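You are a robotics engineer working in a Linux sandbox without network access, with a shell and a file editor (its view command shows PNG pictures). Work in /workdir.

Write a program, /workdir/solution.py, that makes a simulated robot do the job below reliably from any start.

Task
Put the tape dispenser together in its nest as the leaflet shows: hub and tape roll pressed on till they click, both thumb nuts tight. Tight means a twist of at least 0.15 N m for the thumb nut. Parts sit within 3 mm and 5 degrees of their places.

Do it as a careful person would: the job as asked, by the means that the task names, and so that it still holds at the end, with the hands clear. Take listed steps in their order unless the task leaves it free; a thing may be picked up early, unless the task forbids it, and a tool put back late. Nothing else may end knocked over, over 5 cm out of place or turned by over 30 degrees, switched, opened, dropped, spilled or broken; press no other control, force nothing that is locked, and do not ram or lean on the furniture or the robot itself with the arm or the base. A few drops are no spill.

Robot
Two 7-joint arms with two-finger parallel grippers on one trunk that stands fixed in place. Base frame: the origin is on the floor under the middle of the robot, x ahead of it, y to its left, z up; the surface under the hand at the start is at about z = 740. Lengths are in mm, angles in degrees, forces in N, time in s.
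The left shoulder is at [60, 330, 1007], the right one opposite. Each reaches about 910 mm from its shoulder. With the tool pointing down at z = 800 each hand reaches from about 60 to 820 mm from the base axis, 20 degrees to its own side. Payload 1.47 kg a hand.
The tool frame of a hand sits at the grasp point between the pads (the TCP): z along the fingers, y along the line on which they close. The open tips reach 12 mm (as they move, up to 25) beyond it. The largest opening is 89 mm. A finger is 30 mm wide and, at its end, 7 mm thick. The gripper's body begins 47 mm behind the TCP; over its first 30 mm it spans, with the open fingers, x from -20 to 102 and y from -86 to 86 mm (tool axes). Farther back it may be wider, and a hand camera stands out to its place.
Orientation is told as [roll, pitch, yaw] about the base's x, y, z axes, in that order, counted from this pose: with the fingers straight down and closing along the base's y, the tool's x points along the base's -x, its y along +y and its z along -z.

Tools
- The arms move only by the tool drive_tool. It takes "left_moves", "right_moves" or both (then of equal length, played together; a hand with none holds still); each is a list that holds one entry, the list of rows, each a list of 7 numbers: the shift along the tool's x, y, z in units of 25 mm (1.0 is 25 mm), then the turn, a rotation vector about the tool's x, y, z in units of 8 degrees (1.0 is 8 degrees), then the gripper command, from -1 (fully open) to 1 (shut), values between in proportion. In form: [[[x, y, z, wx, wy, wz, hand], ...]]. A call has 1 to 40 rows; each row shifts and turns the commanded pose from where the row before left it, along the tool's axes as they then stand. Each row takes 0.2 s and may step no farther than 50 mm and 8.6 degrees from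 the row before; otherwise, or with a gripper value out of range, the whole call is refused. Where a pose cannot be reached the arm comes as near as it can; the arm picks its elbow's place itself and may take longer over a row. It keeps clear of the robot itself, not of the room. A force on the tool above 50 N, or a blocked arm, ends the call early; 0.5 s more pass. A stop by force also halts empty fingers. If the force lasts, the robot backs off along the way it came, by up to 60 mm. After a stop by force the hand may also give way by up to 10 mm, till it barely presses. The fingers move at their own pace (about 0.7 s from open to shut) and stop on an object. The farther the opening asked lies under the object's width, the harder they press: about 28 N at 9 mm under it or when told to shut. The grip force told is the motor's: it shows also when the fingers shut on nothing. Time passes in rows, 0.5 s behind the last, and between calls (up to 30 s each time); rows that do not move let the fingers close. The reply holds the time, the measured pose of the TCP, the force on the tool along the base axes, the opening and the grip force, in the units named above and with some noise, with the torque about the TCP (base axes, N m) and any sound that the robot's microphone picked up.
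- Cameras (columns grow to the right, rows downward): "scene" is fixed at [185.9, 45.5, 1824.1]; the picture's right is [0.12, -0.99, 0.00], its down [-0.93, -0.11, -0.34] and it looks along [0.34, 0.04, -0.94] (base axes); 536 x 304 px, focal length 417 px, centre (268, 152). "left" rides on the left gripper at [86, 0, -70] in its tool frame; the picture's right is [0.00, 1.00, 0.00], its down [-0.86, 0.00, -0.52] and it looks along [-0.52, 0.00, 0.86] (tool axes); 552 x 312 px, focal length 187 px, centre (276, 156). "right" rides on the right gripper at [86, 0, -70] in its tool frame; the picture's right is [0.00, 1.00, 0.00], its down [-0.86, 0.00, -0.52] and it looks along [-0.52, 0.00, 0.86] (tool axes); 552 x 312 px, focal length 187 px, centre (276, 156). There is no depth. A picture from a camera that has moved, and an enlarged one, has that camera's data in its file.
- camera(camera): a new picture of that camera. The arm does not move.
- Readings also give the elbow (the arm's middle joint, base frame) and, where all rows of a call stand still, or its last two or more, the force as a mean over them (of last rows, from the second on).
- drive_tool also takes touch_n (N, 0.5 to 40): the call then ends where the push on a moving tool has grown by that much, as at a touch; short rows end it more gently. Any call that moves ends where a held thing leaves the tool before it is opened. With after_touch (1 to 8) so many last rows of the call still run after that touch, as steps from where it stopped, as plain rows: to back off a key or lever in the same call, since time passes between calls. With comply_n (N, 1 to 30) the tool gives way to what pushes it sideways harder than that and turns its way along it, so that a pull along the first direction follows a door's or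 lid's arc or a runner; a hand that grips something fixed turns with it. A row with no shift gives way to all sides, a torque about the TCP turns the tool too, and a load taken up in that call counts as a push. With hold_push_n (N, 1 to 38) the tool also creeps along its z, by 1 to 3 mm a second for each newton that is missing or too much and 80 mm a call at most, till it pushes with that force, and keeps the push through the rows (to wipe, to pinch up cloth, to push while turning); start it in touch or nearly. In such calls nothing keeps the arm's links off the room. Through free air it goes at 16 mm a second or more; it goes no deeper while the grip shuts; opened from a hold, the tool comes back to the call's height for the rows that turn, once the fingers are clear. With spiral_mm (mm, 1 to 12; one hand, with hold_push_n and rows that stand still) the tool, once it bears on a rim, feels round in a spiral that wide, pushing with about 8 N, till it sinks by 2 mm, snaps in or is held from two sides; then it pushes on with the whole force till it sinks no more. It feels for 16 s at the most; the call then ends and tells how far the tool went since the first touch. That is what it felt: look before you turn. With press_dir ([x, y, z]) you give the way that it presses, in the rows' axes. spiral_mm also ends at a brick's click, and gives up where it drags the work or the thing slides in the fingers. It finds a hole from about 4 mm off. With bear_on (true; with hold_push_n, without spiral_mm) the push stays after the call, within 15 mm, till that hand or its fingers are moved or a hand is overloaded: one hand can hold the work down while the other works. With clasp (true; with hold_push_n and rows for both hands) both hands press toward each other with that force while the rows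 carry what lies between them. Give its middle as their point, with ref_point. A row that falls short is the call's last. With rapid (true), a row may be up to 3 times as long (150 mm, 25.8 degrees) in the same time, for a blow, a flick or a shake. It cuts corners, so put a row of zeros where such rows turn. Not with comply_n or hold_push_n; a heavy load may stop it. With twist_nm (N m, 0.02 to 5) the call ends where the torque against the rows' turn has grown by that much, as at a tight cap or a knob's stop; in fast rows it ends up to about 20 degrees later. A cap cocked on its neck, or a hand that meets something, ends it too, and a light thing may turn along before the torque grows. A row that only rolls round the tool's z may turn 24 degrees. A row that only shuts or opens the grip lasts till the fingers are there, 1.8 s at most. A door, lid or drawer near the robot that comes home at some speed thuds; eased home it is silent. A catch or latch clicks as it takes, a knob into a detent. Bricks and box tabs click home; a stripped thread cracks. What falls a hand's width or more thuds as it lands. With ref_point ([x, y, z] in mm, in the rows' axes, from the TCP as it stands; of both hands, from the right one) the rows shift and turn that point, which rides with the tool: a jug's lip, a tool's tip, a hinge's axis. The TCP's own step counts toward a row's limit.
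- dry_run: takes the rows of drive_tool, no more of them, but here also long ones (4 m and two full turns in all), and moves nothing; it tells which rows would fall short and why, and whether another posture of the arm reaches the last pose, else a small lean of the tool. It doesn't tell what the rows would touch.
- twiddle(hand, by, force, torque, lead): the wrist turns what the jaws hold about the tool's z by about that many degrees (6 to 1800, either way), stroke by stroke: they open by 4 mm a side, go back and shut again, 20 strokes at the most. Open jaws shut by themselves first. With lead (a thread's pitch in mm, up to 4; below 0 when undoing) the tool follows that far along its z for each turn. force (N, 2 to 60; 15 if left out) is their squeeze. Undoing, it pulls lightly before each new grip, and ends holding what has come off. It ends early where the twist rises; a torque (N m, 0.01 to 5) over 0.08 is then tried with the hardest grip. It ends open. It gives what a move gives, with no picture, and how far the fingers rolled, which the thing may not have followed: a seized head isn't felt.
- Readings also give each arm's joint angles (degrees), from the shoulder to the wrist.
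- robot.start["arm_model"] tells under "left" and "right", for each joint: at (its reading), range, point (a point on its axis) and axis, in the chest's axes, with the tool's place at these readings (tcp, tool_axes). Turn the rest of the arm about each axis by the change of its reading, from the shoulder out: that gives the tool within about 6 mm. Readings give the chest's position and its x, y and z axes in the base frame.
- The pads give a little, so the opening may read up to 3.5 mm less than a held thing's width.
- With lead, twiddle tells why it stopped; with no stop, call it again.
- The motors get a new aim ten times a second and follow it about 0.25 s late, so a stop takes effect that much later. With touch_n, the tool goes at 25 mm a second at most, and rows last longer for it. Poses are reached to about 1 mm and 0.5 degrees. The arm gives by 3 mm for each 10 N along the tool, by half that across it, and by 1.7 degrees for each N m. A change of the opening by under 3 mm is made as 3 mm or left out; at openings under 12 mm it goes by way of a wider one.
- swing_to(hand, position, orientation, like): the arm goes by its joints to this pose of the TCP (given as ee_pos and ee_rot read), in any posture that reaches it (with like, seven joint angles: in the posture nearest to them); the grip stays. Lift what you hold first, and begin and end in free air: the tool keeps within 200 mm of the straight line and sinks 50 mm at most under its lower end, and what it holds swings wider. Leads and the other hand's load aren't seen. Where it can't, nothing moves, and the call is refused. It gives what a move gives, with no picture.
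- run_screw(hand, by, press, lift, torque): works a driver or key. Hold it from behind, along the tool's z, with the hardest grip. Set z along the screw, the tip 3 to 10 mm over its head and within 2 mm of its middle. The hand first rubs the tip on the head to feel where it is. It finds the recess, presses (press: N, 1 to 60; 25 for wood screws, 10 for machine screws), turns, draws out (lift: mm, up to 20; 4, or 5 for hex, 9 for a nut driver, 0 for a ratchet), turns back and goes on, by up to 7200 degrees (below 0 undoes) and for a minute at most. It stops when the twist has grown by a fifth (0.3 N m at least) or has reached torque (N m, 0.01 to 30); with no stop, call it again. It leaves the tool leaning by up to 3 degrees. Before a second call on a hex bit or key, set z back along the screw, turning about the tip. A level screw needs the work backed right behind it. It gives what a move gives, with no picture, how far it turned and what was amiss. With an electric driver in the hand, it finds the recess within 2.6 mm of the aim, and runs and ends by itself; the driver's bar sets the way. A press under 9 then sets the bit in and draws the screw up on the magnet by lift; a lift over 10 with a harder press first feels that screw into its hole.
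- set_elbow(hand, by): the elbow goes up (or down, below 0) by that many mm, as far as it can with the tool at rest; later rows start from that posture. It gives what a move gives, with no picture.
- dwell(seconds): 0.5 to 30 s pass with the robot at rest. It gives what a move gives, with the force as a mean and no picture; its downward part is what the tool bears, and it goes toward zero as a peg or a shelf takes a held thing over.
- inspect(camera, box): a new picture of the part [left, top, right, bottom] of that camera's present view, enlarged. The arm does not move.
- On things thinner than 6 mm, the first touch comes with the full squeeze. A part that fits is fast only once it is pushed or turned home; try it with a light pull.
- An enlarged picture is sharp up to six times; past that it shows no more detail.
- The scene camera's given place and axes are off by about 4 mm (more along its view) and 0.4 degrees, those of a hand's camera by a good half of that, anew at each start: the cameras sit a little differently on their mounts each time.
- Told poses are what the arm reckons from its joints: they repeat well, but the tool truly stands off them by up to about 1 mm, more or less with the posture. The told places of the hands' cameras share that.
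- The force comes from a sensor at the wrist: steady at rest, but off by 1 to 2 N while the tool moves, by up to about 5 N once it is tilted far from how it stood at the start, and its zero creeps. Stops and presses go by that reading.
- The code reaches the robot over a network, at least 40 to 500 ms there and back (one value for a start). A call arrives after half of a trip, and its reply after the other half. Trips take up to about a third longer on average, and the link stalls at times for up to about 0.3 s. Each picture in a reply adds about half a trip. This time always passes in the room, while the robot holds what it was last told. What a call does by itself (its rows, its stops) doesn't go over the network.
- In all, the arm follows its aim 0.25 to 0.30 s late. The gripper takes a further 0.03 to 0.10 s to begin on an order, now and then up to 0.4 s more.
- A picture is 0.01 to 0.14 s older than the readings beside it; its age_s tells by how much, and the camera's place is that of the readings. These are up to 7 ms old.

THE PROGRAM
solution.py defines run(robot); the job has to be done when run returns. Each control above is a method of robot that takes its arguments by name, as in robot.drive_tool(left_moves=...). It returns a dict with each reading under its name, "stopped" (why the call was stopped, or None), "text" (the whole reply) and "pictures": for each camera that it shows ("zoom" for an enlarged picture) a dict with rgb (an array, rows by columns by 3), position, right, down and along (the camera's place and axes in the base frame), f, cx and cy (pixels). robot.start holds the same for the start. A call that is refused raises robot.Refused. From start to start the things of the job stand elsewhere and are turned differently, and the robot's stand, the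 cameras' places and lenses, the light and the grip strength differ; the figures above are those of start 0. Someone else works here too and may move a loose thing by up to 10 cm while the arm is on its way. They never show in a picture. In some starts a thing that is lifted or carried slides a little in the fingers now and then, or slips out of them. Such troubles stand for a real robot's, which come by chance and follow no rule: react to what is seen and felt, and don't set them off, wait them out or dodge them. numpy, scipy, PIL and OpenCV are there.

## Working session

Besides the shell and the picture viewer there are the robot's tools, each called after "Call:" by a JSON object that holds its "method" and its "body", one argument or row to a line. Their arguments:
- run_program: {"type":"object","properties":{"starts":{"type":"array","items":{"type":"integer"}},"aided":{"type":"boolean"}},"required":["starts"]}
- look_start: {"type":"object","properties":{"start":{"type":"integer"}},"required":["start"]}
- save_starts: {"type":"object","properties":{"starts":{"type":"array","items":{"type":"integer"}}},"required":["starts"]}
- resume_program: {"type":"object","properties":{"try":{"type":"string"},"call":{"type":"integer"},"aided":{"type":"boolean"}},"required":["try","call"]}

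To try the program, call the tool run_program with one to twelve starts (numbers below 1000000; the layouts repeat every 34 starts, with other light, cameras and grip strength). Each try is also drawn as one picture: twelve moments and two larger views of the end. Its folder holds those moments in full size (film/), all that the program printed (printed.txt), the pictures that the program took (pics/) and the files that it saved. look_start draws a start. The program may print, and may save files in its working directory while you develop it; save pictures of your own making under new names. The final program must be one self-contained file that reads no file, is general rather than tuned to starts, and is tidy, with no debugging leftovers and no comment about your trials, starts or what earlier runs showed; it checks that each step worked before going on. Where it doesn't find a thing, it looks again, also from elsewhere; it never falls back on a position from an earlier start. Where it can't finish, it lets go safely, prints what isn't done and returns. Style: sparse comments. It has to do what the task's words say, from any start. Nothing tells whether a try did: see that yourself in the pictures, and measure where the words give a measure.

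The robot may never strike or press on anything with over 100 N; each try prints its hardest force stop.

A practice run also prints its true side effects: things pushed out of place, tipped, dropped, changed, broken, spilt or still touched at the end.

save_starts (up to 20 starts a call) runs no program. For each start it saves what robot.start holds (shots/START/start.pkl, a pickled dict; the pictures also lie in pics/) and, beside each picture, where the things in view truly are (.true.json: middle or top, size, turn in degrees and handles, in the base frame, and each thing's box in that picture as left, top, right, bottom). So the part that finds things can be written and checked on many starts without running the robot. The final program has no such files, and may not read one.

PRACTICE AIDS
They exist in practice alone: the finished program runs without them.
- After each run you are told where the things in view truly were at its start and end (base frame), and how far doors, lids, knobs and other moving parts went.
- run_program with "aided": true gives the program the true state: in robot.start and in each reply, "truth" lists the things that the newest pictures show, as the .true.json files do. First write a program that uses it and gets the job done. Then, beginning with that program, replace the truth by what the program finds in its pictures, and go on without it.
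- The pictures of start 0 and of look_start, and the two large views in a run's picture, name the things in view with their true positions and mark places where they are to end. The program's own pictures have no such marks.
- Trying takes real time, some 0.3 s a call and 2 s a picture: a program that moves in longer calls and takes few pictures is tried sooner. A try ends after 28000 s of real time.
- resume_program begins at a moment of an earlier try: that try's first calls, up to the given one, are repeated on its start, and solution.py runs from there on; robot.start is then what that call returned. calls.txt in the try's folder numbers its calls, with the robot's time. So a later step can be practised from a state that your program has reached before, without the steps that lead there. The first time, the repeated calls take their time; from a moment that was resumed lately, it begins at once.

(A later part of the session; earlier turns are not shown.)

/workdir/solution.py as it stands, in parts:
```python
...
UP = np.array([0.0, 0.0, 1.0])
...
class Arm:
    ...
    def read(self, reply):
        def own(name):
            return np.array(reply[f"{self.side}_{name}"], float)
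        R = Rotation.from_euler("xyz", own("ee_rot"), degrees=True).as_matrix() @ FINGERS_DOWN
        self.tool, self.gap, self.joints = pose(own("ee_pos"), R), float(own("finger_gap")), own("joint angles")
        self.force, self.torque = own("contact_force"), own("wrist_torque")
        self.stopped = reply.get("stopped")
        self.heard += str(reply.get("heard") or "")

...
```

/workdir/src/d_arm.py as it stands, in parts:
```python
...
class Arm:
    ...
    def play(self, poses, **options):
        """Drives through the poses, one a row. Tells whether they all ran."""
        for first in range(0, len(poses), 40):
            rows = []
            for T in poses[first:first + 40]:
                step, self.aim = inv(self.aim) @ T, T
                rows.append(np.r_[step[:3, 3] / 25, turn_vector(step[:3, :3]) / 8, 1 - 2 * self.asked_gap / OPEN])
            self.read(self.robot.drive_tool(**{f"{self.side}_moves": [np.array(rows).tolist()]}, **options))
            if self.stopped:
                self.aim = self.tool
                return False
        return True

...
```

```bash
cd /workdir && grep -n -E "^# (plan|top|pressed|TROUBLE|confirm|nut)" runs/011_start38/log.txt | cut -c1-170; cat runs/011_start38/printed.txt | head
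```

```text
73:# plan frame  4.10 left 51 0.00 23.90 <589.9 14.6 752.0|-0.0 -0.0 -89.9>
115:# confirm <-0.3 -0.1 0.5|0.0 -0.0 -0.3> 0.89 @5
116:# plan hub  2.44 right 0 0.00 37.50 <589.6 15.1 759.7|0.0 0.0 44.8>
136:# TROUBLE the fingers missed the hub
146:# plan hub  2.44 right 0 0.00 37.50 <589.6 15.1 759.7|0.0 0.0 44.8>
191:# confirm <0.2 -0.2 1.8|0.1 0.0 0.0> 0.89 @12
198:# top 1.64
206:# pressed False 1.84
209:# TROUBLE the hub has not clicked
221:# top 1.54
231:# pressed True 1.24
234:# plan tape roll  7.09 right 0 0.00 33 <589.8 14.9 766.7|-0.0 0.0 29.6>
277:# confirm <-0.3 1.0 1.7|-0.0 -0.1 0.0> 0.96 @17
287:# top 1.37
297:# pressed True 1.47
300:# plan guide sleeve  5.97 left 0 0.00 31 <544.9 69.1 757.7|-0.0 0.0 -30.5>
341:# confirm <0.6 -1.1 0.5|0.0 0.0 0.0> 0.86 @22
342:# plan rubber roller  3.74 right 0 0.00 46 <557.4 93.0 757.7|-0.0 -0.0 74.5>
400:# confirm <1.0 -0.3 0.4|-0.1 -0.1 0.0> 0.73 @29
401:# plan palm cover  9.28 left 170 0.00 22.70 <627.5 14.0 767.7|0.0 0.0 -90.6>
447:# confirm <-0.1 3.5 -0.2|0.2 0.1 5.2> 0.80 @34
448:# plan side plate  3.84 right 64.70 0.00 30 <593.5 79.5 809.0|0.0 0.0 -89.9>
470:# TROUBLE the right arm was stopped: stopped in row 6 (right hand): the held thing left the tool; the commanded pose is now the measured one
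482:# plan side plate  3.87 right 64.70 0.00 30 <593.5 79.5 809.0|0.0 0.0 -89.9>
503:# TROUBLE the right arm was stopped: stopped in row 11 (right hand): the held thing left the tool; the commanded pose is now the measured one
516:# plan side plate  3.83 right 64.70 0.00 30 <593.5 79.5 809.0|0.0 0.0 -89.9>
564:# confirm <0.5 -0.2 0.3|0.1 -0.0 -0.4> 0.78 @43
565:# plan thumb nut  2.67 right 0 0.00 41 <557.2 92.6 819.5|-0.0 -0.0 -0.1>
607:# confirm <-0.0 0.9 6.5|-0.0 0.0 -0.0> 0.84 @48
610:# nut 78 <-0.1 1.1 6.4|-0.0 0.0 -0.0> [0.83] @49
886:# plan thumb nut  2.65 right 0 0.00 41 <629.7 57.0 819.5|-0.0 -0.0 -15.0>
956:# confirm <0.3 -0.5 7.6|0.0 -0.0 -0.0> 0.81 @56
959:# nut 144 <-0.5 -0.9 7.9|0.0 -0.0 0.0> [0.85] @57
```

View /workdir/runs/011_start38/film.png

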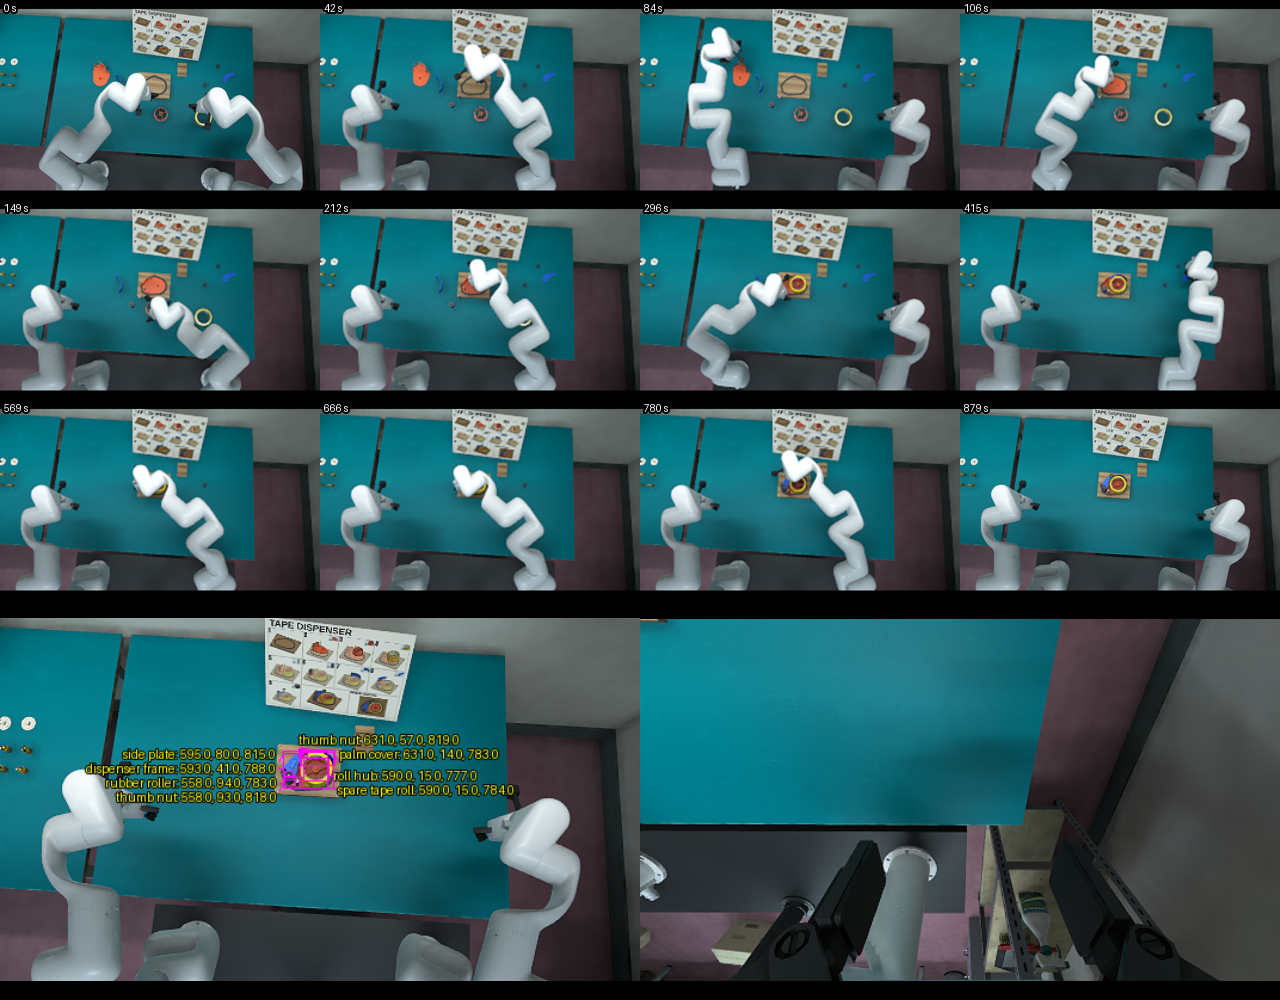

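```bash
cd /workdir && sed -n '192,232p;278,299p' runs/011_start38/log.txt | sed 's/drive_tool //; s/_moves//' | sed -E 's/ \[[^ ]*\] \| / | /; s/stops so far.*//' | cut -c1-190
```

```text
123 right=5 -> t=182.2 [588.9,14.8,852.4] [0.0,-0.2,-146.9] [-0.1,0.1,0.1] [-0.01,-0.02,0.01] 88.8 | 
124 right=1 -> t=183.6 [589.0,15.0,852.5] [-0.1,-0.2,-146.8] [-0.2,0.1,0.3] [-0.01,-0.04,0.01] 0.0 | 
125 right=2 -> t=184.7 [589.2,15.2,844.0] [-0.1,-0.2,-146.8] [0.4,0.0,0.3] [0.0,0.06,0.01] 0.0 | 
126 right=2 -> t=185.7 [589.1,15.1,843.8] [-0.1,-0.2,-146.8] [0.2,0.0,0.3] [-0.01,0.03,0.02] 0.0 | 
127 right=2 -> t=186.8 [590.1,15.0,844.1] [0.2,0.2,-146.9] [0.4,0.1,0.1] [-0.02,0.05,0.01] 0.0 | 
128 right=11 touch_n=4 -> t=189.4 [589.9,15.1,821.6] [0.2,0.2,-146.9] [0.1,-0.1,0.8] [0.0,0.03,0.01] 0.0 | TOUCH
# top 1.64
129 right=4 -> t=190.8 [589.6,14.7,821.5] [0.2,0.4,-146.8] [0.4,0.3,5.4] [0.0,0.09,0.01] 0.0 | 
130 right=4 -> t=192.3 [589.6,14.7,821.5] [0.2,0.6,-146.9] [0.3,-0.3,9.1] [-0.02,0.13,0.01] 0.0 | 
131 right=4 -> t=193.7 [589.6,14.6,821.5] [0.2,0.8,-146.8] [0.0,-0.2,14.0] [-0.04,0.15,0.02] 0.0 | 
132 right=4 -> t=195.2 [589.7,14.4,821.5] [0.2,1.2,-146.8] [1.0,0.5,18.2] [-0.07,0.16,0.01] 0.0 | 
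133 right=4 -> t=196.6 [589.6,14.3,821.2] [0.2,1.3,-146.9] [0.8,-0.2,21.6] [-0.07,0.17,0.01] 0.0 | 
  truth roll hub (590.0, 15.0, 778.0) tilt 1 yaw 25.0
134 right=4 -> t=198.6 [589.2,14.2,821.8] [0.2,1.4,-146.9] [-0.4,-0.3,2.3] [0.02,0.05,0.0] 0.0 | 
# pressed False 1.84
135 right=8 -> t=200.9 [589.8,14.0,863.3] [0.2,1.6,-146.8] [0.0,-0.1,0.0] [0.02,0.0,0.0] 0.0 | 
136 right=1 -> t=202.4 [589.7,14.0,863.2] [0.2,1.5,-146.9] [0.1,0.0,0.0] [0.0,0.0,0.01] 88.8 | 
# TROUBLE the hub has not clicked
137 left=3 -> t=203.6 [380.0,450.2,1040.4] [0.0,0.2,-179.9] [0.3,0.0,0.0] [0.01,0.04,0.0] 88.8 | 
138 left=1 -> t=204.4 [380.0,450.2,1040.4] [0.0,0.2,-179.9] [0.2,0.0,-0.1] [0.0,0.02,0.0] 88.8 | 
139 right=3 -> t=205.7 [589.7,14.0,863.2] [0.2,1.5,-146.9] [0.1,0.0,0.0] [0.0,0.0,0.0] 88.8 | 
140 right=1 -> t=206.6 [589.7,14.0,863.2] [0.2,1.5,-146.9] [0.2,-0.1,0.0] [0.02,0.03,0.01] 88.8 | 
141 right=2 -> t=207.6 [589.9,14.3,851.7] [-0.1,-0.2,-146.9] [0.3,0.2,0.1] [-0.01,0.04,0.01] 88.8 | 
142 right=1 -> t=209.1 [589.7,15.0,852.5] [-0.1,0.0,-146.9] [-0.1,0.0,0.2] [0.0,-0.02,0.0] 0.0 | 
143 right=2 -> t=210.1 [589.2,15.4,843.9] [-0.1,0.0,-146.9] [0.1,0.1,0.2] [-0.02,-0.01,0.01] 0.0 | 
144 right=2 -> t=211.2 [589.2,15.2,843.9] [-0.1,0.0,-146.9] [0.3,0.3,0.2] [-0.04,0.03,0.02] 0.0 | 
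145 right=2 -> t=212.2 [590.4,15.2,844.3] [-0.1,0.0,-146.9] [0.1,0.2,0.0] [-0.02,0.02,0.01] 0.0 | 
146 right=2 -> t=213.2 [589.4,14.0,844.3] [-0.1,0.0,-146.9] [0.0,0.2,-0.2] [-0.03,0.0,0.01] 0.0 | 
147 right=11 touch_n=4 -> t=215.8 [589.9,15.0,821.5] [-0.1,0.0,-146.9] [0.4,0.1,0.6] [-0.01,0.04,0.01] 0.0 | 
# top 1.54
148 right=4 -> t=217.3 [589.4,14.5,821.4] [-0.1,0.3,-146.9] [0.0,0.1,5.3] [-0.01,0.08,0.01] 0.0 | 
149 right=4 -> t=218.9 [589.4,14.5,821.4] [0.0,0.4,-146.9] [0.1,-0.4,8.8] [-0.03,0.11,0.01] 0.0 | 
150 right=4 -> t=220.3 [589.1,14.5,821.3] [0.2,0.7,-146.9] [1.3,0.4,13.1] [-0.04,0.1,0.02] 0.0 | 
151 right=4 -> t=221.8 [589.2,14.5,821.3] [0.1,0.8,-146.9] [-0.5,-0.1,18.6] [-0.05,0.18,0.01] 0.0 | 
152 right=4 -> t=223.2 [589.0,14.3,821.0] [0.2,1.1,-146.9] [0.2,-0.5,21.9] [-0.09,0.19,0.01] 0.0 | 
153 right=4 -> t=224.7 [588.9,14.3,820.9] [0.1,1.4,-146.9] [-0.2,-0.4,26.3] [-0.08,0.19,0.01] 0.0 | 
154 right=4 -> t=226.1 [588.7,14.2,821.0] [0.1,1.7,-146.9] [-0.3,0.1,29.5] [-0.08,0.2,0.02] 0.0 | 
155 right=4 -> t=227.5 [589.2,14.0,821.2] [0.1,1.9,-146.9] [0.3,0.0,0.3] [0.01,0.03,0.01] 0.0 | heard: snap / 
  truth roll hub (590.0, 15.0, 777.0) tilt 0 yaw 25.0
# pressed True 1.24
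156 right=8 -> t=229.7 [589.1,14.4,864.1] [0.1,1.9,-146.9] [0.2,-0.2,-0.1] [0.03,0.03,0.01] 0.0 | 
184 right=4 -> t=266.1 [589.5,14.9,851.9] [0.1,-0.1,-147.2] [0.2,0.3,0.1] [-0.05,0.01,0.01] 88.8 | 
185 right=1 -> t=267.1 [589.4,14.9,851.7] [0.1,-0.1,-147.2] [0.1,0.1,0.0] [-0.02,0.0,0.0] 80.1 | 
186 right=2 -> t=268.2 [589.6,15.2,846.8] [0.1,-0.1,-147.2] [0.0,0.3,0.4] [-0.03,0.0,0.01] 80.1 | 
187 right=2 -> t=269.3 [589.6,15.2,846.9] [0.1,-0.1,-147.2] [-0.1,0.3,0.4] [-0.04,-0.02,0.01] 80.1 | 
188 right=2 -> t=270.3 [589.8,14.0,846.9] [-0.3,0.2,-146.7] [0.4,0.1,0.4] [-0.02,0.05,0.01] 80.1 | 
189 right=2 -> t=271.4 [588.5,15.1,847.1] [0.1,0.0,-146.7] [0.2,0.2,0.3] [-0.02,0.03,0.01] 80.1 | 
190 right=11 touch_n=4 -> t=274.1 [589.0,14.9,824.5] [0.1,-0.1,-146.7] [0.4,0.0,1.0] [0.01,0.09,0.0] 80.1 | 
  truth dispenser frame (594.0, 41.0, 788.0) tilt 0 yaw -90.0
  truth spare tape roll (591.0, 15.0, 785.0) tilt 0 yaw -171.0
# top 1.37
191 right=4 -> t=275.6 [588.8,14.9,824.3] [0.1,0.2,-146.7] [0.2,0.3,5.1] [-0.04,0.13,0.01] 80.4 | 
192 right=4 -> t=277.6 [588.7,14.8,825.5] [0.1,0.4,-146.8] [-0.7,-0.7,10.4] [-0.07,0.21,0.01] 77.3 | 
193 right=4 -> t=279.0 [588.3,14.7,825.1] [0.1,0.7,-146.8] [0.5,-0.2,14.3] [-0.07,0.2,0.0] 78.1 | 
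194 right=4 -> t=280.4 [588.3,14.4,824.4] [0.0,0.9,-146.7] [-1.0,-0.1,18.2] [-0.06,0.19,-0.01] 78.7 | 
  truth roll hub (590.0, 15.0, 777.0) tilt 0 yaw 26.0
  truth spare tape roll (591.0, 15.0, 785.0) tilt 1 yaw -171.0
195 right=4 -> t=282.4 [587.1,14.1,817.6] [0.2,0.5,-146.7] [3.7,2.1,12.2] [-0.03,0.18,0.01] 91.3 | heard: snap / 
  truth spare tape roll (590.0, 15.0, 784.0) tilt 0 yaw -171.0
196 right=5 -> t=283.6 [588.4,15.2,824.6] [0.0,0.0,-146.9] [0.1,0.3,0.8] [-0.04,0.0,-0.01] 76.7 | 
# pressed True 1.47
197 right=7 -> t=285.7 [588.7,14.9,856.1] [0.0,0.0,-147.2] [0.3,-0.2,-0.1] [0.03,0.05,0.0] 80.4 | 
198 right=1 -> t=286.7 [588.7,14.9,856.0] [0.0,-0.1,-147.2] [0.3,-0.2,-0.1] [0.03,0.05,0.0] 88.8 | 
```

```bash
cd /workdir && grep -E "^(134|155|192|195) " runs/011_start38/log.txt | cut -c1-700; echo; grep -nE "^# (top|press|step)" runs/010_start38/log.txt | head -40 | cut -c1-150
```

```text
134 drive_tool right_moves=4 -> t=198.6 [589.2,14.2,821.8] [0.2,1.4,-146.9] [-0.4,-0.3,2.3] [0.02,0.05,0.0] 0.0 [36.1,39.0,-3.9,86.5,2.9,53.2,-1.7] | stops so far: 1, the hardest at 50 N / stopped in row 4 (right hand): the force on the tool passed its limit at 50 N (the readings are from after the stop); the commanded pose is now the measured one
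155 drive_tool right_moves=4 -> t=227.5 [589.2,14.0,821.2] [0.1,1.9,-146.9] [0.3,0.0,0.3] [0.01,0.03,0.01] 0.0 [35.5,38.7,-3.2,87.1,2.5,52.3,-1.5] | heard: snap / stops so far: 2, the hardest at 50 N / stopped in row 4 (right hand): the force on the tool passed its limit at 50 N (the readings are from after the stop); the commanded pose is now the measured one
192 drive_tool right_moves=4 -> t=277.6 [588.7,14.8,825.5] [0.1,0.4,-146.8] [-0.7,-0.7,10.4] [-0.07,0.21,0.01] 77.3 [36.0,39.5,-3.7,84.7,2.8,55.4,-1.7] | stops so far: 2, the hardest at 50 N
195 drive_tool right_moves=4 -> t=282.4 [587.1,14.1,817.6] [0.2,0.5,-146.7] [3.7,2.1,12.2] [-0.03,0.18,0.01] 91.3 [36.0,39.7,-3.7,85.8,2.7,54.0,-1.7] | heard: snap / stops so far: 2, the hardest at 50 N

144:# top 0.60
146:# press 0.60 [0.20 0.10 1.00] [0.40 0.20 2.60] 0.00
148:# press 0.50 [-0.10 0.10 1.90] [0.70 0.20 3.80] 0.00
150:# press 0.50 [0.20 0.30 2.90] [-0.60 -0.10 5.70] 0.00
152:# press 0.50 [0.30 0.50 3.90] [-0.10 -0.40 6.60] 0.00
154:# press 0.50 [0.30 0.50 4.90] [-0.80 -1.00 8.20] 0.00
156:# press 0.50 [0.30 0.50 5.90] [-1.50 -1.70 9.70] 0.00
158:# press 0.30 [0.30 0.60 6.70] [-2.30 -2.20 11.40] 0.00
160:# press 0.30 [0.40 0.50 7.70] [-2.60 -1.30 12.40] 0.00
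162:# press 0.30 [0.40 0.60 8.70] [-3.30 -1.80 13.90] 0.00
164:# press 0.30 [0.50 0.60 9.70] [-3.90 -2.30 15.30] 0.00
167:# press 0.30 [0.70 0.70 10.70] [-4.20 -2.60 16.60] 0.00
169:# press 0.20 [0.70 0.70 11.60] [-5.40 -3.40 18.40] 0.00
171:# press 0.20 [0.80 0.70 12.60] [-6.20 -4.00 20.00] 0.00
173:# press 0.20 [0.80 0.70 13.60] [-7.10 -4.60 21.40] 0.00
175:# press 0.20 [0.80 0.60 14.60] [-7.80 -5.20 23.20] 0.00
177:# press 0.30 [0.80 0.50 15.70] [-8.60 -5.60 24.60] 0.00
179:# press 0.20 [0.80 0.50 16.60] [-9.30 -6.20 26.00] 0.00
181:# press 0.20 [0.80 0.50 17.60] [-10.20 -6.70 27.70] 0.00
184:# press 0.20 [0.80 0.50 18.60] [-10.90 -7.30 29.10] 0.00
187:# press -0.20 [2.60 1.60 19.20] [-7.60 -5.70 28.30] 0.00
190:# press 0.00 [3.30 2.90 20.40] [-6.60 -5.20 31.70] 0.00
192:# press -0.30 [4.00 3.20 21.10] [-5.30 -3.60 28.80] 0.00
236:# top -4.87
238:# press -6.34 [0.20 0.56 -0.17] [0.20 0.20 0.10] 79.50
240:# press -7.44 [0.10 0.56 -0.27] [0.20 -0.10 0.40] 79.50
242:# press -8.34 [0.10 0.36 -0.17] [0.00 0.10 0.20] 79.50
244:# press -9.44 [0.20 0.16 -0.27] [0.20 0.30 0.40] 79.50
246:# press -10.34 [-0.00 0.36 -0.17] [0.20 0.00 0.00] 79.50
248:# press -11.54 [-0.00 0.36 -0.37] [0.10 -0.20 0.20] 79.50
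250:# press -12.54 [0.20 0.26 -0.37] [0.30 0.00 0.20] 79.50
252:# press -13.54 [0.30 0.46 -0.37] [0.10 0.00 0.10] 79.50
254:# press -14.44 [0.30 0.36 -0.27] [0.30 -0.20 0.20] 79.50
256:# press -15.54 [-0.10 0.36 -0.37] [0.10 0.00 -0.10] 79.50
258:# press -16.54 [0.10 0.56 -0.37] [0.20 0.10 -0.10] 79.50
260:# press -17.64 [0.30 0.26 -0.47] [0.30 0.10 0.00] 79.50
262:# press -18.64 [0.10 0.16 -0.47] [0.30 -0.10 0.20] 79.50
264:# press -19.64 [-0.10 0.76 -0.47] [0.10 0.10 0.00] 79.50
266:# press -20.44 [0.20 0.56 -0.27] [0.30 -0.10 0.10] 79.50
268:# press -21.34 [0.20 0.76 -0.17] [0.40 0.10 -0.10] 79.50
```

```bash
cd /workdir && grep -n -B28 -A3 "heard: snap" runs/010_start38/log.txt | sed 's/drive_tool //; s/_moves//' | sed -E 's/ \[[^ ]*\] \| / | /; s/stops so far.*//' | cut -c1-150 | head -70
```

```text
157-97 right=2 -> t=151.8 [590.2,15.7,821.5] [0.2,0.3,-135.4] [-2.3,-2.2,11.4] [-0.13,0.16,0.0] 0.0 | 
158-# press 0.30 [0.30 0.60 6.70] [-2.30 -2.20 11.40] 0.00
159-98 right=2 -> t=152.8 [590.3,15.6,821.5] [0.1,0.4,-135.4] [-2.6,-1.3,12.4] [-0.13,0.16,0.0] 0.0 | 
160-# press 0.30 [0.40 0.50 7.70] [-2.60 -1.30 12.40] 0.00
161-99 right=2 -> t=153.8 [590.3,15.7,821.5] [0.1,0.4,-135.4] [-3.3,-1.8,13.9] [-0.14,0.2,0.01] 0.0 | 
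162-# press 0.30 [0.40 0.60 8.70] [-3.30 -1.80 13.90] 0.00
163-100 right=2 -> t=154.9 [590.4,15.7,821.5] [0.1,0.4,-135.4] [-3.9,-2.3,15.3] [-0.15,0.22,0.01] 0.0 | 
164-# press 0.30 [0.50 0.60 9.70] [-3.90 -2.30 15.30] 0.00
165-101 right=2 -> t=155.9 [590.6,15.8,821.5] [0.1,0.4,-135.4] [-4.2,-2.6,16.6] [-0.19,0.26,0.01] 0.0 | 
166-  truth roll hub (591.0, 16.0, 778.0) tilt 0 yaw 28.0
167-# press 0.30 [0.70 0.70 10.70] [-4.20 -2.60 16.60] 0.00
168-102 right=2 -> t=157.0 [590.6,15.8,821.4] [0.1,0.3,-135.4] [-5.4,-3.4,18.4] [-0.22,0.28,0.0] 0.0 | 
169-# press 0.20 [0.70 0.70 11.60] [-5.40 -3.40 18.40] 0.00
170-103 right=2 -> t=158.1 [590.7,15.8,821.4] [0.1,0.3,-135.4] [-6.2,-4.0,20.0] [-0.23,0.33,0.01] 0.0 | 
171-# press 0.20 [0.80 0.70 12.60] [-6.20 -4.00 20.00] 0.00
172-104 right=2 -> t=159.1 [590.7,15.8,821.4] [0.2,0.3,-135.4] [-7.1,-4.6,21.4] [-0.22,0.32,0.01] 0.0 | 
173-# press 0.20 [0.80 0.70 13.60] [-7.10 -4.60 21.40] 0.00
174-105 right=2 -> t=160.1 [590.7,15.7,821.4] [0.2,0.3,-135.4] [-7.8,-5.2,23.2] [-0.24,0.36,0.01] 0.0 | 
175-# press 0.20 [0.80 0.60 14.60] [-7.80 -5.20 23.20] 0.00
176-106 right=2 -> t=161.2 [590.7,15.6,821.5] [0.2,0.3,-135.4] [-8.6,-5.6,24.6] [-0.28,0.38,0.01] 0.0 | 
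177-# press 0.30 [0.80 0.50 15.70] [-8.60 -5.60 24.60] 0.00
178-107 right=2 -> t=162.3 [590.7,15.6,821.4] [0.2,0.3,-135.4] [-9.3,-6.2,26.0] [-0.29,0.42,0.0] 0.0 | 
179-# press 0.20 [0.80 0.50 16.60] [-9.30 -6.20 26.00] 0.00
180-108 right=2 -> t=163.3 [590.7,15.6,821.4] [0.2,0.3,-135.4] [-10.2,-6.7,27.7] [-0.32,0.41,0.01] 0.0 | 
181-# press 0.20 [0.80 0.50 17.60] [-10.20 -6.70 27.70] 0.00
182-109 right=2 -> t=164.4 [590.7,15.6,821.4] [0.2,0.3,-135.4] [-10.9,-7.3,29.1] [-0.31,0.44,0.02] 0.0 | 
183-  truth dispenser frame (594.0, 42.0, 788.0) tilt 0 yaw -90.0
184-# press 0.20 [0.80 0.50 18.60] [-10.90 -7.30 29.10] 0.00
185:110 right=2 -> t=165.4 [592.5,16.7,821.0] [0.3,0.8,-135.4] [-7.6,-5.7,28.3] [-0.16,0.24,0.02] 0.0 | heard: snap
186-  truth roll hub (590.0, 16.0, 777.0) tilt 0 yaw 28.0
187-# press -0.20 [2.60 1.60 19.20] [-7.60 -5.70 28.30] 0.00
188-111 right=2 -> t=166.6 [593.2,18.0,821.2] [0.3,0.7,-135.4] [-6.6,-5.2,31.7] [-0.25,0.33,0.04] 0.0 | 
```

```bash
cd /workdir && cat > dev/exp_head.py <<'EOF'
import numpy as np
from scipy.spatial.transform import Rotation as Ro
FD=np.diag([-1.,1,-1]); UP=np.array([0,0,1.])
class X:
    def __init__(s,robot,side,gap):
        s.robot,s.side,s.gap=robot,side,gap; s.r=robot.start; s.R=s.rot(); s.sh=np.array([60,330 if side=='left' else -330,0.])
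    def g(s,k): return np.array(s.r[s.side+'_'+k],float)
    def rot(s): return Ro.from_euler('xyz',s.g('ee_rot'),degrees=True).as_matrix()@FD
    @property
    def out(s):
        v=(s.g('ee_pos')-s.sh)*(1,1,0); return v/np.linalg.norm(v)
    def show(s,tag=''):
        print(tag,s.r['t'],*(str(s.r[s.side+'_'+k]).replace(' ','') for k in('ee_pos','ee_rot','contact_force','wrist_torque','finger_gap')),s.r.get('heard') or '',(s.r.get('stopped') or '')[:70])
    def rows(s,rows,tag='',**k):
        out=[]
        for d,w in rows:
            w=s.R.T@np.array(w,float); out.append(np.r_[s.R.T@np.array(d,float)/25,w/8,1-2*s.gap/89].tolist()); s.R=s.R@Ro.from_rotvec(w,degrees=True).as_matrix()
        s.r=s.robot.drive_tool(**{s.side+'_moves':[out]},**k)
        if s.r['stopped']: s.R=s.rot()
        if tag is not None: s.show(tag)
        return not s.r['stopped']
    def go(s,d=(0,0,0),w=(0,0,0),n=1,still=0,**k):
        return s.rows([(np.array(d)/n,np.array(w)/n)]*n+[((0,0,0),(0,0,0))]*still,**k)
EOF
cat dev/exp_head.py > solution.py; cat >> solution.py <<'EOF'
def run(robot):
    x=X(robot,'right',0); x.show('start'); print(list(robot.start))
    for f in (8,14,20,25,30,34,38,38):
        if not x.go(n=6,hold_push_n=f,bear_on=True,tag=f): break
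    x.go((0,0,2),n=1,still=1)
    x.go((0,0,20),n=3,still=1)
EOF
```

```text
(no output)
```

Call:
{"method": "resume_program", "body": {
  "try": "011_start38",
  "call": 128
}}

```text
start 38: the program ran to its end; ended at 207 s after 10 calls; force stops 0; side effects: td frame is still touched; picture: runs/012_start38/film.png
truly, at the start (base frame, mm): dispenser frame middle [642.0, 376.0, 776.0], turned -178.0 degrees; guide sleeve middle [508.0, 119.0, 765.0], turned -9.0 degrees; rubber roller middle [459.0, 166.0, 765.0], turned 176.0 degrees; palm cover middle [587.0, 254.0, 765.0], turned -156.0 degrees; side plate middle [681.0, -420.0, 746.0], turned -120.0 degrees; roll hub middle [417.0, -13.0, 759.0], turned 27.0 degrees; spare tape roll middle [410.0, -265.0, 764.0], turned 159.0 degrees; thumb nut middle [616.0, -275.0, 746.0], turned -68.0 degrees; thumb nut middle [745.0, -355.0, 746.0], turned -29.0 degrees; plate rest middle [710.0, -130.0, 747.0], turned -90.0 degrees
truly, at the end (base frame, mm): dispenser frame middle [593.0, 41.0, 788.0], turned -90.0 degrees; guide sleeve middle [508.0, 119.0, 765.0], turned -9.0 degrees; rubber roller middle [459.0, 166.0, 765.0], turned 176.0 degrees; palm cover middle [587.0, 254.0, 765.0], turned -156.0 degrees; side plate middle [681.0, -420.0, 746.0], turned -120.0 degrees; roll hub middle [590.0, 15.0, 777.0], turned 25.0 degrees; spare tape roll middle [410.0, -265.0, 764.0], turned 159.0 degrees; thumb nut middle [616.0, -275.0, 746.0], turned -68.0 degrees; thumb nut middle [745.0, -355.0, 746.0], turned -29.0 degrees; plate rest middle [710.0, -130.0, 747.0], turned -90.0 degrees; dispenser leaflet middle [887.0, -27.0, 873.0], turned -94.0 degrees
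start 189.4 [590.0,14.9,821.6] [0.2,0.2,-146.9] [0.1,-0.1,0.8] [0.0,0.03,0.01] 0.0  stopped in row 10 (right hand): the force on the tool changed by as mu
['stopped', 'text', 't', 'left_ee_pos', 'left_ee_rot', 'left_contact_force', 'left_wrist_torque', 'left_finger_gap', 'left_grip_force', 'left_joint angles', 'left_elbow', 'right_ee_pos', 'right_ee_rot', 'right_contact_force', 'right_wrist_torque', 'right_finger_gap', 'right_grip_force', 'right_joint angles', 'right_elbow', "right joints allow a turn about the tool's z of", 'chest position', 'chest axes', 'stopped in row 10 (right hand)', 'pictures', 'arm_model']
8 191.2 [591.0,15.4,821.5] [0.2,0.4,-146.8] [-1.2,-0.8,8.4] [-0.04,0.14,0.01] 0.0  
14 193.1 [591.2,15.4,821.4] [0.2,0.4,-146.8] [-4.2,-2.6,14.3] [-0.12,0.27,0.01] 0.0  
20 194.9 [591.3,15.4,821.3] [0.2,0.3,-146.8] [-7.4,-4.9,20.5] [-0.19,0.38,0.01] 0.0  
25 196.8 [591.3,15.4,821.3] [0.2,0.3,-146.8] [-9.8,-6.4,25.0] [-0.23,0.46,0.01] 0.0  
30 198.6 [593.7,17.1,821.2] [0.2,0.9,-146.8] [-7.2,-4.7,31.2] [-0.21,0.35,0.01] 0.0 snap 
34 200.5 [594.9,17.6,820.9] [0.0,1.2,-146.8] [-7.8,-5.3,33.9] [-0.13,0.43,0.0] 0.0  
38 202.4 [594.9,17.6,820.9] [0.0,1.2,-146.8] [-10.2,-6.8,38.4] [-0.18,0.51,0.0] 0.0  
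38 204.2 [594.9,17.6,820.9] [0.0,1.2,-146.8] [-9.5,-6.4,37.1] [-0.16,0.49,0.01] 0.0  
 205.3 [594.9,17.6,821.0] [-0.1,1.3,-146.8] [-7.7,-4.8,34.4] [-0.16,0.47,0.01] 0.0  
 206.7 [593.3,16.3,821.1] [0.1,1.0,-146.9] [3.1,1.9,7.0] [0.03,0.0,0.0] 0.0
```

```bash
cd /workdir && cat dev/exp_head.py > solution.py; cat >> solution.py <<'EOF'
def run(robot):
    x=X(robot,'right',0); x.show('start')
    f0=1
    for f in (8,14,20,25,30,34,38,38):
        o=x.out; F=x.g('contact_force')*(1,1,0)
        if not x.go(-o*0.3*(f-f0)+0.2*F,np.cross(o,UP)*0.05*(f-f0),n=4,still=2,hold_push_n=f,bear_on=True,tag=f): break
        f0=f
    x.go(24*UP+x.out*11,n=4,still=1)
    x.go((0,0,20),n=3,still=1)
EOF
```

```text
(no output)
```

Call:
{"method": "resume_program", "body": {
  "try": "011_start38",
  "call": 128
}}

```text
start 38: the program ran to its end; ended at 207 s after 10 calls; force stops 0; side effects: none; picture: runs/013_start38/film.png
truly, at the start (base frame, mm): dispenser frame middle [642.0, 376.0, 776.0], turned -178.0 degrees; guide sleeve middle [508.0, 119.0, 765.0], turned -9.0 degrees; rubber roller middle [459.0, 166.0, 765.0], turned 176.0 degrees; palm cover middle [587.0, 254.0, 765.0], turned -156.0 degrees; side plate middle [681.0, -420.0, 746.0], turned -120.0 degrees; roll hub middle [417.0, -13.0, 759.0], turned 27.0 degrees; spare tape roll middle [410.0, -265.0, 764.0], turned 159.0 degrees; thumb nut middle [616.0, -275.0, 746.0], turned -68.0 degrees; thumb nut middle [745.0, -355.0, 746.0], turned -29.0 degrees; plate rest middle [710.0, -130.0, 747.0], turned -90.0 degrees
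truly, at the end (base frame, mm): dispenser frame middle [593.0, 41.0, 788.0], turned -90.0 degrees; guide sleeve middle [508.0, 119.0, 765.0], turned -9.0 degrees; rubber roller middle [459.0, 166.0, 765.0], turned 176.0 degrees; palm cover middle [587.0, 254.0, 765.0], turned -156.0 degrees; side plate middle [681.0, -420.0, 746.0], turned -120.0 degrees; roll hub middle [590.0, 15.0, 777.0], turned 25.0 degrees; spare tape roll middle [410.0, -265.0, 764.0], turned 159.0 degrees; thumb nut middle [616.0, -275.0, 746.0], turned -68.0 degrees; thumb nut middle [745.0, -355.0, 746.0], turned -29.0 degrees; plate rest middle [710.0, -130.0, 747.0], turned -90.0 degrees; dispenser leaflet middle [887.0, -27.0, 873.0], turned -94.0 degrees
start 189.4 [590.0,14.9,821.6] [0.2,0.2,-146.9] [0.1,-0.1,0.8] [0.0,0.03,0.01] 0.0  stopped in row 10 (right hand): the force on the tool changed by as mu
8 191.2 [590.2,15.0,821.6] [0.2,0.9,-146.9] [0.4,0.0,8.2] [-0.04,0.08,0.01] 0.0  
14 193.1 [590.2,14.9,821.5] [0.2,1.1,-146.8] [-0.6,-0.3,14.4] [-0.07,0.16,0.01] 0.0  
20 194.9 [589.7,14.5,821.3] [0.1,1.9,-147.3] [-0.1,0.0,19.5] [-0.11,0.18,0.02] 0.0  
25 196.8 [589.9,14.3,821.3] [0.2,2.1,-147.3] [-1.3,-1.3,24.7] [-0.16,0.25,0.01] 0.0  
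30 198.6 [587.8,13.0,821.1] [0.2,2.9,-147.2] [-8.1,-5.9,36.4] [-0.16,0.2,0.01] 0.0 snap 
34 200.5 [587.1,12.3,820.7] [0.1,3.4,-147.2] [-2.7,-2.8,32.3] [0.05,0.08,0.03] 0.0  
38 202.4 [586.9,12.2,820.6] [0.2,3.9,-147.2] [-3.7,-2.9,37.1] [0.02,0.13,0.0] 0.0  
38 204.2 [586.9,12.1,820.6] [0.0,4.2,-147.2] [-2.1,-2.4,37.9] [0.02,0.13,0.03] 0.0  
 205.9 [587.6,12.5,820.9] [0.1,2.1,-147.2] [-3.4,-2.7,10.7] [-0.08,0.1,0.02] 0.0  
 207.3 [586.9,12.7,834.3] [0.1,1.9,-147.2] [0.4,-0.1,0.3] [0.01,0.06,0.0] 0.0
```

```bash
cd /workdir && sed -i 's/np.cross(o,UP)\*0.05/np.cross(UP,o)*0.055/; s/-o\*0.3\*/-o*0.27*/' solution.py
```

```text
(no output)
```

Call:
{"method": "resume_program", "body": {
  "try": "011_start38",
  "call": 128
}}

```text
start 38: the program ran to its end; ended at 207 s after 10 calls; force stops 0; side effects: none; picture: runs/014_start38/film.png
truly, at the start (base frame, mm): dispenser frame middle [642.0, 376.0, 776.0], turned -178.0 degrees; guide sleeve middle [508.0, 119.0, 765.0], turned -9.0 degrees; rubber roller middle [459.0, 166.0, 765.0], turned 176.0 degrees; palm cover middle [587.0, 254.0, 765.0], turned -156.0 degrees; side plate middle [681.0, -420.0, 746.0], turned -120.0 degrees; roll hub middle [417.0, -13.0, 759.0], turned 27.0 degrees; spare tape roll middle [410.0, -265.0, 764.0], turned 159.0 degrees; thumb nut middle [616.0, -275.0, 746.0], turned -68.0 degrees; thumb nut middle [745.0, -355.0, 746.0], turned -29.0 degrees; plate rest middle [710.0, -130.0, 747.0], turned -90.0 degrees
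truly, at the end (base frame, mm): dispenser frame middle [593.0, 41.0, 788.0], turned -90.0 degrees; guide sleeve middle [508.0, 119.0, 765.0], turned -9.0 degrees; rubber roller middle [459.0, 166.0, 765.0], turned 176.0 degrees; palm cover middle [587.0, 254.0, 765.0], turned -156.0 degrees; side plate middle [681.0, -420.0, 746.0], turned -120.0 degrees; roll hub middle [590.0, 15.0, 777.0], turned 25.0 degrees; spare tape roll middle [410.0, -265.0, 764.0], turned 159.0 degrees; thumb nut middle [616.0, -275.0, 746.0], turned -68.0 degrees; thumb nut middle [745.0, -355.0, 746.0], turned -29.0 degrees; plate rest middle [710.0, -130.0, 747.0], turned -90.0 degrees; dispenser leaflet middle [887.0, -27.0, 873.0], turned -94.0 degrees
start 189.4 [590.0,14.9,821.6] [0.2,0.2,-146.9] [0.1,-0.1,0.8] [0.0,0.03,0.01] 0.0  stopped in row 10 (right hand): the force on the tool changed by as mu
8 191.2 [590.2,14.9,821.5] [0.3,0.2,-146.8] [0.3,0.6,7.6] [0.02,0.06,0.01] 0.0  
14 193.1 [590.2,14.9,821.4] [0.2,0.1,-146.9] [0.8,0.3,13.3] [-0.01,0.04,0.01] 0.0  
20 194.9 [590.3,14.9,821.3] [0.2,0.3,-146.8] [-0.1,0.1,19.5] [-0.07,0.11,0.01] 0.0  
25 196.8 [590.0,14.4,820.8] [-0.1,0.3,-146.8] [-3.2,-2.3,26.0] [-0.03,0.08,0.01] 0.0 snap 
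30 198.6 [589.9,14.5,820.8] [0.1,0.3,-147.1] [-1.7,-2.0,30.5] [0.04,0.05,0.02] 0.0  
34 200.5 [589.8,14.4,820.8] [0.1,0.5,-147.1] [-1.6,-1.5,33.8] [0.04,0.07,0.02] 0.0  
38 202.4 [589.8,14.4,820.7] [0.1,0.6,-147.1] [0.2,-0.4,37.0] [0.07,0.0,0.01] 0.0  
38 204.2 [589.8,14.4,820.7] [0.1,0.6,-147.1] [-0.2,-0.7,37.7] [0.07,0.01,0.01] 0.0  
 205.9 [590.8,14.8,821.0] [0.1,-1.5,-147.1] [-3.5,-1.9,12.9] [-0.03,0.11,-0.01] 0.0  
 207.3 [589.3,14.5,832.1] [0.2,-2.0,-147.1] [0.2,-0.1,0.3] [0.01,0.02,0.0] 0.0
```

```bash
cd /workdir && cat dev/exp_head.py > solution.py; cat >> solution.py <<'EOF'
def run(robot):
    x=X(robot,'right',89); x.show('start')
    x.go((0.5,0,-24),n=4,still=1)
    x.go((0,0,-12),n=6,touch_n=4)
    f0=1
    for f in (8,14,20,25,30,34,38,38):
        o=x.out; F=x.g('contact_force')*(1,1,0)
        if not x.go(-o*0.27*(f-f0)+0.2*F,np.cross(UP,o)*0.06*(f-f0),n=4,still=2,hold_push_n=f,bear_on=True,tag=f): break
        f0=f
    for i in range(3): x.go(-1.2*UP-0.5*o,np.cross(UP,o)*0.1,n=2,still=2)
    x.go(34*UP+x.out*13,np.cross(o,UP)*2.5,n=6,still=1)
    x.go((0,0,20),n=3,still=1)
EOF
```

```text
(no output)
```

Call:
{"method": "resume_program", "body": {
  "try": "011_start38",
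  "call": 184
}}

```text
start 38: the program ran to its end; ended at 292 s after 15 calls; force stops 2, the hardest at 50 N; side effects: none; picture: runs/015_start38/film.png
truly, at the start (base frame, mm): dispenser frame middle [642.0, 376.0, 776.0], turned -178.0 degrees; guide sleeve middle [508.0, 119.0, 765.0], turned -9.0 degrees; rubber roller middle [459.0, 166.0, 765.0], turned 176.0 degrees; palm cover middle [587.0, 254.0, 765.0], turned -156.0 degrees; side plate middle [681.0, -420.0, 746.0], turned -120.0 degrees; roll hub middle [417.0, -13.0, 759.0], turned 27.0 degrees; spare tape roll middle [410.0, -265.0, 764.0], turned 159.0 degrees; thumb nut middle [616.0, -275.0, 746.0], turned -68.0 degrees; thumb nut middle [745.0, -355.0, 746.0], turned -29.0 degrees; plate rest middle [710.0, -130.0, 747.0], turned -90.0 degrees
truly, at the end (base frame, mm): dispenser frame middle [594.0, 41.0, 788.0], turned -90.0 degrees; guide sleeve middle [508.0, 119.0, 765.0], turned -9.0 degrees; rubber roller middle [459.0, 166.0, 765.0], turned 176.0 degrees; palm cover middle [587.0, 254.0, 765.0], turned -156.0 degrees; side plate middle [681.0, -420.0, 746.0], turned -120.0 degrees; roll hub middle [590.0, 15.0, 777.0], turned 25.0 degrees; spare tape roll middle [590.0, 15.0, 784.0], turned -171.0 degrees; thumb nut middle [616.0, -275.0, 746.0], turned -68.0 degrees; thumb nut middle [745.0, -355.0, 746.0], turned -29.0 degrees; plate rest middle [710.0, -130.0, 747.0], turned -90.0 degrees; dispenser leaflet middle [887.0, -27.0, 873.0], turned -94.0 degrees
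start 266.1 [589.4,14.9,852.1] [0.1,-0.1,-147.2] [0.2,0.3,0.1] [-0.05,0.01,0.01] 88.8  
 267.8 [589.4,14.4,827.4] [0.1,-0.1,-147.2] [0.2,-0.1,0.2] [0.01,0.04,0.01] 88.8  
 269.6 [589.9,14.8,821.2] [0.1,-0.1,-147.3] [0.0,0.1,0.9] [-0.01,0.02,0.01] 88.8  stopped in row 6 (right hand): the force on the tool changed by as muc
8 271.5 [590.3,14.9,821.1] [-0.1,0.2,-147.2] [-0.1,0.1,7.4] [-0.09,0.0,0.0] 89.3  
14 273.3 [590.4,14.8,820.9] [-0.1,0.1,-147.2] [-0.2,-0.1,14.4] [-0.07,0.03,0.01] 89.3  
20 275.1 [590.4,14.7,820.7] [-0.2,0.3,-147.2] [-1.5,-0.5,20.7] [-0.06,0.11,0.01] 89.3  
25 277.0 [590.2,14.6,820.0] [-0.1,0.1,-147.2] [-0.3,-0.2,25.0] [0.01,0.08,0.01] 89.3 snap 
30 278.8 [590.2,14.7,820.0] [0.0,0.2,-147.2] [-1.5,-1.4,30.4] [-0.07,0.14,0.01] 89.3  
34 280.7 [590.2,14.5,820.0] [-0.1,0.2,-147.2] [-0.3,-0.5,34.4] [-0.1,0.09,0.02] 89.3  
38 282.5 [590.2,14.5,819.9] [-0.1,0.4,-147.2] [-0.3,-0.1,37.7] [-0.11,0.14,0.02] 89.3  
38 284.4 [590.2,14.5,819.9] [-0.1,0.4,-147.2] [-0.3,0.0,37.7] [-0.14,0.12,0.01] 89.3  
 285.9 [590.2,14.5,819.9] [-0.1,0.4,-147.2] [-1.0,-0.5,39.2] [-0.11,0.16,0.01] 89.3  
 287.3 [590.3,14.6,819.9] [-0.1,0.1,-147.2] [-0.6,-0.6,41.4] [0.03,0.1,0.01] 89.3  
 288.8 [590.3,14.6,819.9] [-0.1,0.1,-147.2] [-1.3,-0.8,43.0] [-0.01,0.15,0.01] 89.3  
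 290.8 [590.2,14.7,820.2] [0.0,0.2,-147.2] [0.1,-0.1,3.0] [-0.03,-0.02,0.02] 88.8  
 292.3 [589.9,14.2,838.2] [-0.1,0.1,-147.2] [0.2,0.0,-0.2] [-0.01,0.03,0.0] 88.8
```

```bash
cd /workdir && grep -nE "^# (stroke|ramp|nut)" runs/011_start38/log.txt | awk 'NR<=3 || (NR>=26 && NR<=60) || NR>=62' | cut -c1-100 | awk '{printf "%s\n",$0}' | sed 's/0 / /g' | head -80; grep -nE "twist_nm" runs/011_start38/log.txt | tail -19 | cut -c1-30 | tr '\n' ';'
```

```text
610:# nut 78 <-0.1 1.1 6.4|-0. 0. -0.0> [0.83] @49
621:# stroke 78.6 True [0.8 3.2 0.30] [-0.05 0.07 0.03] 22.70
632:# stroke 156.6 True [0.6 2.8 0.30] [0.03 0.09 0.03] 22.40
841:# stroke 1955.19 True [-0.3 3.1 0.20] [0.11 0.03 0.02] 22.40
848:# stroke 2033.09 True [-0.4 4.4 -0.10] [0.06 0.11 0.03] 22.70
855:# stroke 2111.19 True [-0.4 3.6 0.00] [0.02 0.04 0.03] 22.70
866:# stroke 2184.69 False [-1.0 1.6 0.10] [-0.13 0.15 -0.13] 22.40
872:# ramp 74.3 [1.3 1.3 -1.10] [0.02 0.01 0.15] 22.40
880:# ramp 75.6 [0.8 0.9 -0.10] [-0.03 -0.03 0.35] 22.40
959:# nut 144 <-0.5 -0.9 7.9|0. -0. 0.0> [0.85] @57
973:# stroke 144.2 True [-2.8 -0.3 1.10] [-0.13 0.13 0.04] 22.40
986:# stroke 288.6 True [-3.1 -0.3 1.50] [-0.16 0.16 0.02] 22.70
1003:# stroke 432.8 True [-2.6 0.4 0.90] [-0.18 0.22 0.02] 22.70
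1019:# stroke 577.4 True [-3.3 1.1 2.70] [-0.17 0.18 0.03] 22.70
1029:# stroke 721.4 True [-3.5 0.5 0.70] [-0.15 0.19 0.02] 22.40
1040:# stroke 865.7 True [-3.7 -0.7 2.10] [-0.14 0.15 0.04] 22.70
1051:# stroke 1010.3 True [-3.5 -0.1 0.50] [-0.12 0.22 0.02] 22.70
1062:# stroke 1154.49 True [-2.7 0.6 0.00] [-0.16 0.15 0.03] 22.70
1072:# stroke 1298.49 True [-2.6 0.0 1.20] [-0.07 0.07 0.03] 22.40
1081:# stroke 1442.69 True [-4.2 -0.3 0.50] [-0.09 0.19 0.03] 22.70
1090:# stroke 1586.89 True [-3.8 -0.9 1.30] [-0.18 0.18 0.01] 22.70
1103:# stroke 1731.49 True [-3.8 0.1 0.80] [-0.27 0.21 0.02] 22.70
1113:# stroke 1875.79 True [-3.0 1.4 -0.30] [-0.16 0.17 0.04] 22.40
1127:# stroke 2019.99 True [-2.2 1.3 -0.30] [-0.1 0.06 0.03] 22.40
1139:# stroke 2158.19 False [-1.6 -0.5 -0.40] [-0.08 0.03 -0.06] 22.70
1144:# ramp 139.2 [-1.2 0.1 -0.20] [-0.09 0.0 0.05] 22.70
1147:# ramp 140.7 [-1.2 0.0 -0.20] [-0.06 -0.03 0.06] 22.70
1151:# ramp 142.2 [-1.1 -0.2 -0.20] [-0.03 -0.03 0.05] 22.70
1155:# ramp 143.7 [-1.5 -0.8 -0.20] [-0.02 0.01 0.05] 22.70
1159:# ramp 145.1 [-2.2 -0.7 0.20] [-0.08 0.07 0.05] 22.70
1162:# ramp 146.8 [-2.3 -0.8 0.30] [-0.03 0.08 0.06] 22.70
1167:# ramp 148.2 [-1.3 -0.4 0.10] [-0.02 -0.01 0.06] 22.70
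1170:# ramp 149.9 [-2.3 -0.3 0.20] [-0.08 0.06 0.05] 22.70
1173:# ramp 151.3 [-1.1 -0.3 -0.30] [-0.04 0.01 0.05] 22.70
1176:# ramp 152.7 [-2.1 -0.6 -0.10] [-0.09 0.1 0.06] 22.70
1179:# ramp 154.3 [-1.0 -0.8 -0.40] [-0.02 -0.02 0.08] 22.70
1182:# ramp 155.9 [-0.8 -0.8 0.30] [-0.03 0.03 0.07] 22.70
1185:# ramp 157.3 [-1.9 -0.9 0.40] [-0.06 0.07 0.08] 22.70
1193:# ramp 160.2 [-2.7 0.6 0.40] [-0.07 0.05 0.06] 22.70
1199:# ramp 161.8 [-2.7 0.2 0.20] [-0.05 0.05 0.08] 22.70
1202:# ramp 163.4 [-1.1 0.0 0.10] [0.0 0.03 0.07] 22.70
1207:# ramp 164.8 [-0.8 -0.3 -0.10] [-0.02 0.03 0.07] 22.70
1210:# ramp 166.2 [-2.3 -0.6 0.60] [-0.05 0.04 0.06] 22.70
1213:# ramp 167.8 [-1.2 -0.4 -0.30] [-0.05 -0.04 0.08] 22.70
1216:# ramp 169.2 [-2.2 -0.9 0.40] [-0.03 0.06 0.07] 22.70
1220:# ramp 170.7 [-0.4 -0.6 -0.10] [0.0 0.07 0.10] 22.70
1223:# ramp 172.1 [-2.3 -0.6 0.50] [-0.04 0.07 0.09] 22.70
1227:# ramp 173.6 [-0.8 -0.4 0.00] [-0.01 0.04 0.09] 22.70
1230:# ramp 175.3 [-1.2 -0.5 -0.10] [-0.03 0.0 0.08] 22.70
838:473 drive_tool right_moves;846:477 drive_tool right_moves;853:481 drive_tool right_moves;863:485 drive_tool right_moves;970:532 drive_tool right_moves;983:536 drive_tool right_moves;996:540 drive_tool right_moves;1014:544 drive_tool right_move;1027:548 drive_tool right_move;1036:552 drive_tool right_move;1048:556 drive_tool right_move;1059:560 drive_tool right_move;1068:564 drive_tool right_move;1079:568 drive_tool right_move;1088:572 drive_tool right_move;1097:576 drive_tool right_move;1109:580 drive_tool right_move;1124:584 drive_tool right_move;1133:588 drive_tool right_move;
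```

```bash
cd /workdir && grep -E "^(586|587|588|589) " runs/011_start38/log.txt | sed 's/stops so far[^/]*//' | cut -c1-420; cat dev/exp_head.py > solution.py; cat >> solution.py <<'EOF'
def run(robot):
    x=X(robot,'right',0); x.show('start')
    def nut():
        print('   ',[(t['centre'],t['yaw']) for t in x.r.get('truth',[]) if t['name']=='thumb nut' and t['centre'][0]>600],[t['yaw'] for t in x.r.get('truth',[]) if t['name']=='dispenser frame'], x.r['right_grip_force'])
    nut()
    for k in range(2):
        a=0
        for i in range(9):
            ok=x.go(w=(0,0,-16),n=4,twist_nm=0.4); nut(); a+=16
            if not ok or abs(x.g('wrist_torque')[2])>0.3: break
        x.go(n=5,tag='still'); nut()
        x.gap=28; x.go(tag=None)
        x.go(w=(0,0,a),n=7,tag=None)
        x.gap=0; x.go()
    print([t for t in x.r['truth'] if t['name']=='thumb nut'][0])
EOF
```

```text
586 drive_tool right_moves=6 -> t=835.1 [633.4,57.0,840.0] [0.1,-0.3,-73.9] [0.6,0.1,0.3] [-0.03,0.1,0.0] 26.3 [24.4,55.4,18.8,56.5,-16.7,70.3,-65.0] | 
587 drive_tool right_moves=1 -> t=836.2 [632.8,57.1,840.1] [0.1,-0.3,-74.0] [-2.1,-0.6,0.8] [-0.04,0.06,0.03] 22.7 [24.4,55.3,18.8,56.6,-16.6,70.3,-64.9] | 
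588 drive_tool right_moves=24 twist_nm=0.10 -> t=842.1 [631.6,58.5,840.3] [0.5,-0.1,147.8] [-1.6,-0.5,-0.4] [-0.08,0.03,-0.06] 22.7 [36.5,54.7,-4.3,55.6,3.6,70.3,64.9] | / stopped in row 24 (right hand): the torque grew by the amount asked; the commanded pose is now the measured one
589 drive_tool right_moves=2 -> t=843.2 [631.4,58.5,840.2] [0.5,0.0,146.8] [-1.2,0.1,-0.2] [-0.09,0.0,0.05] 22.7 [36.6,54.6,-4.6,55.9,3.8,70.1,65.8] | 
```

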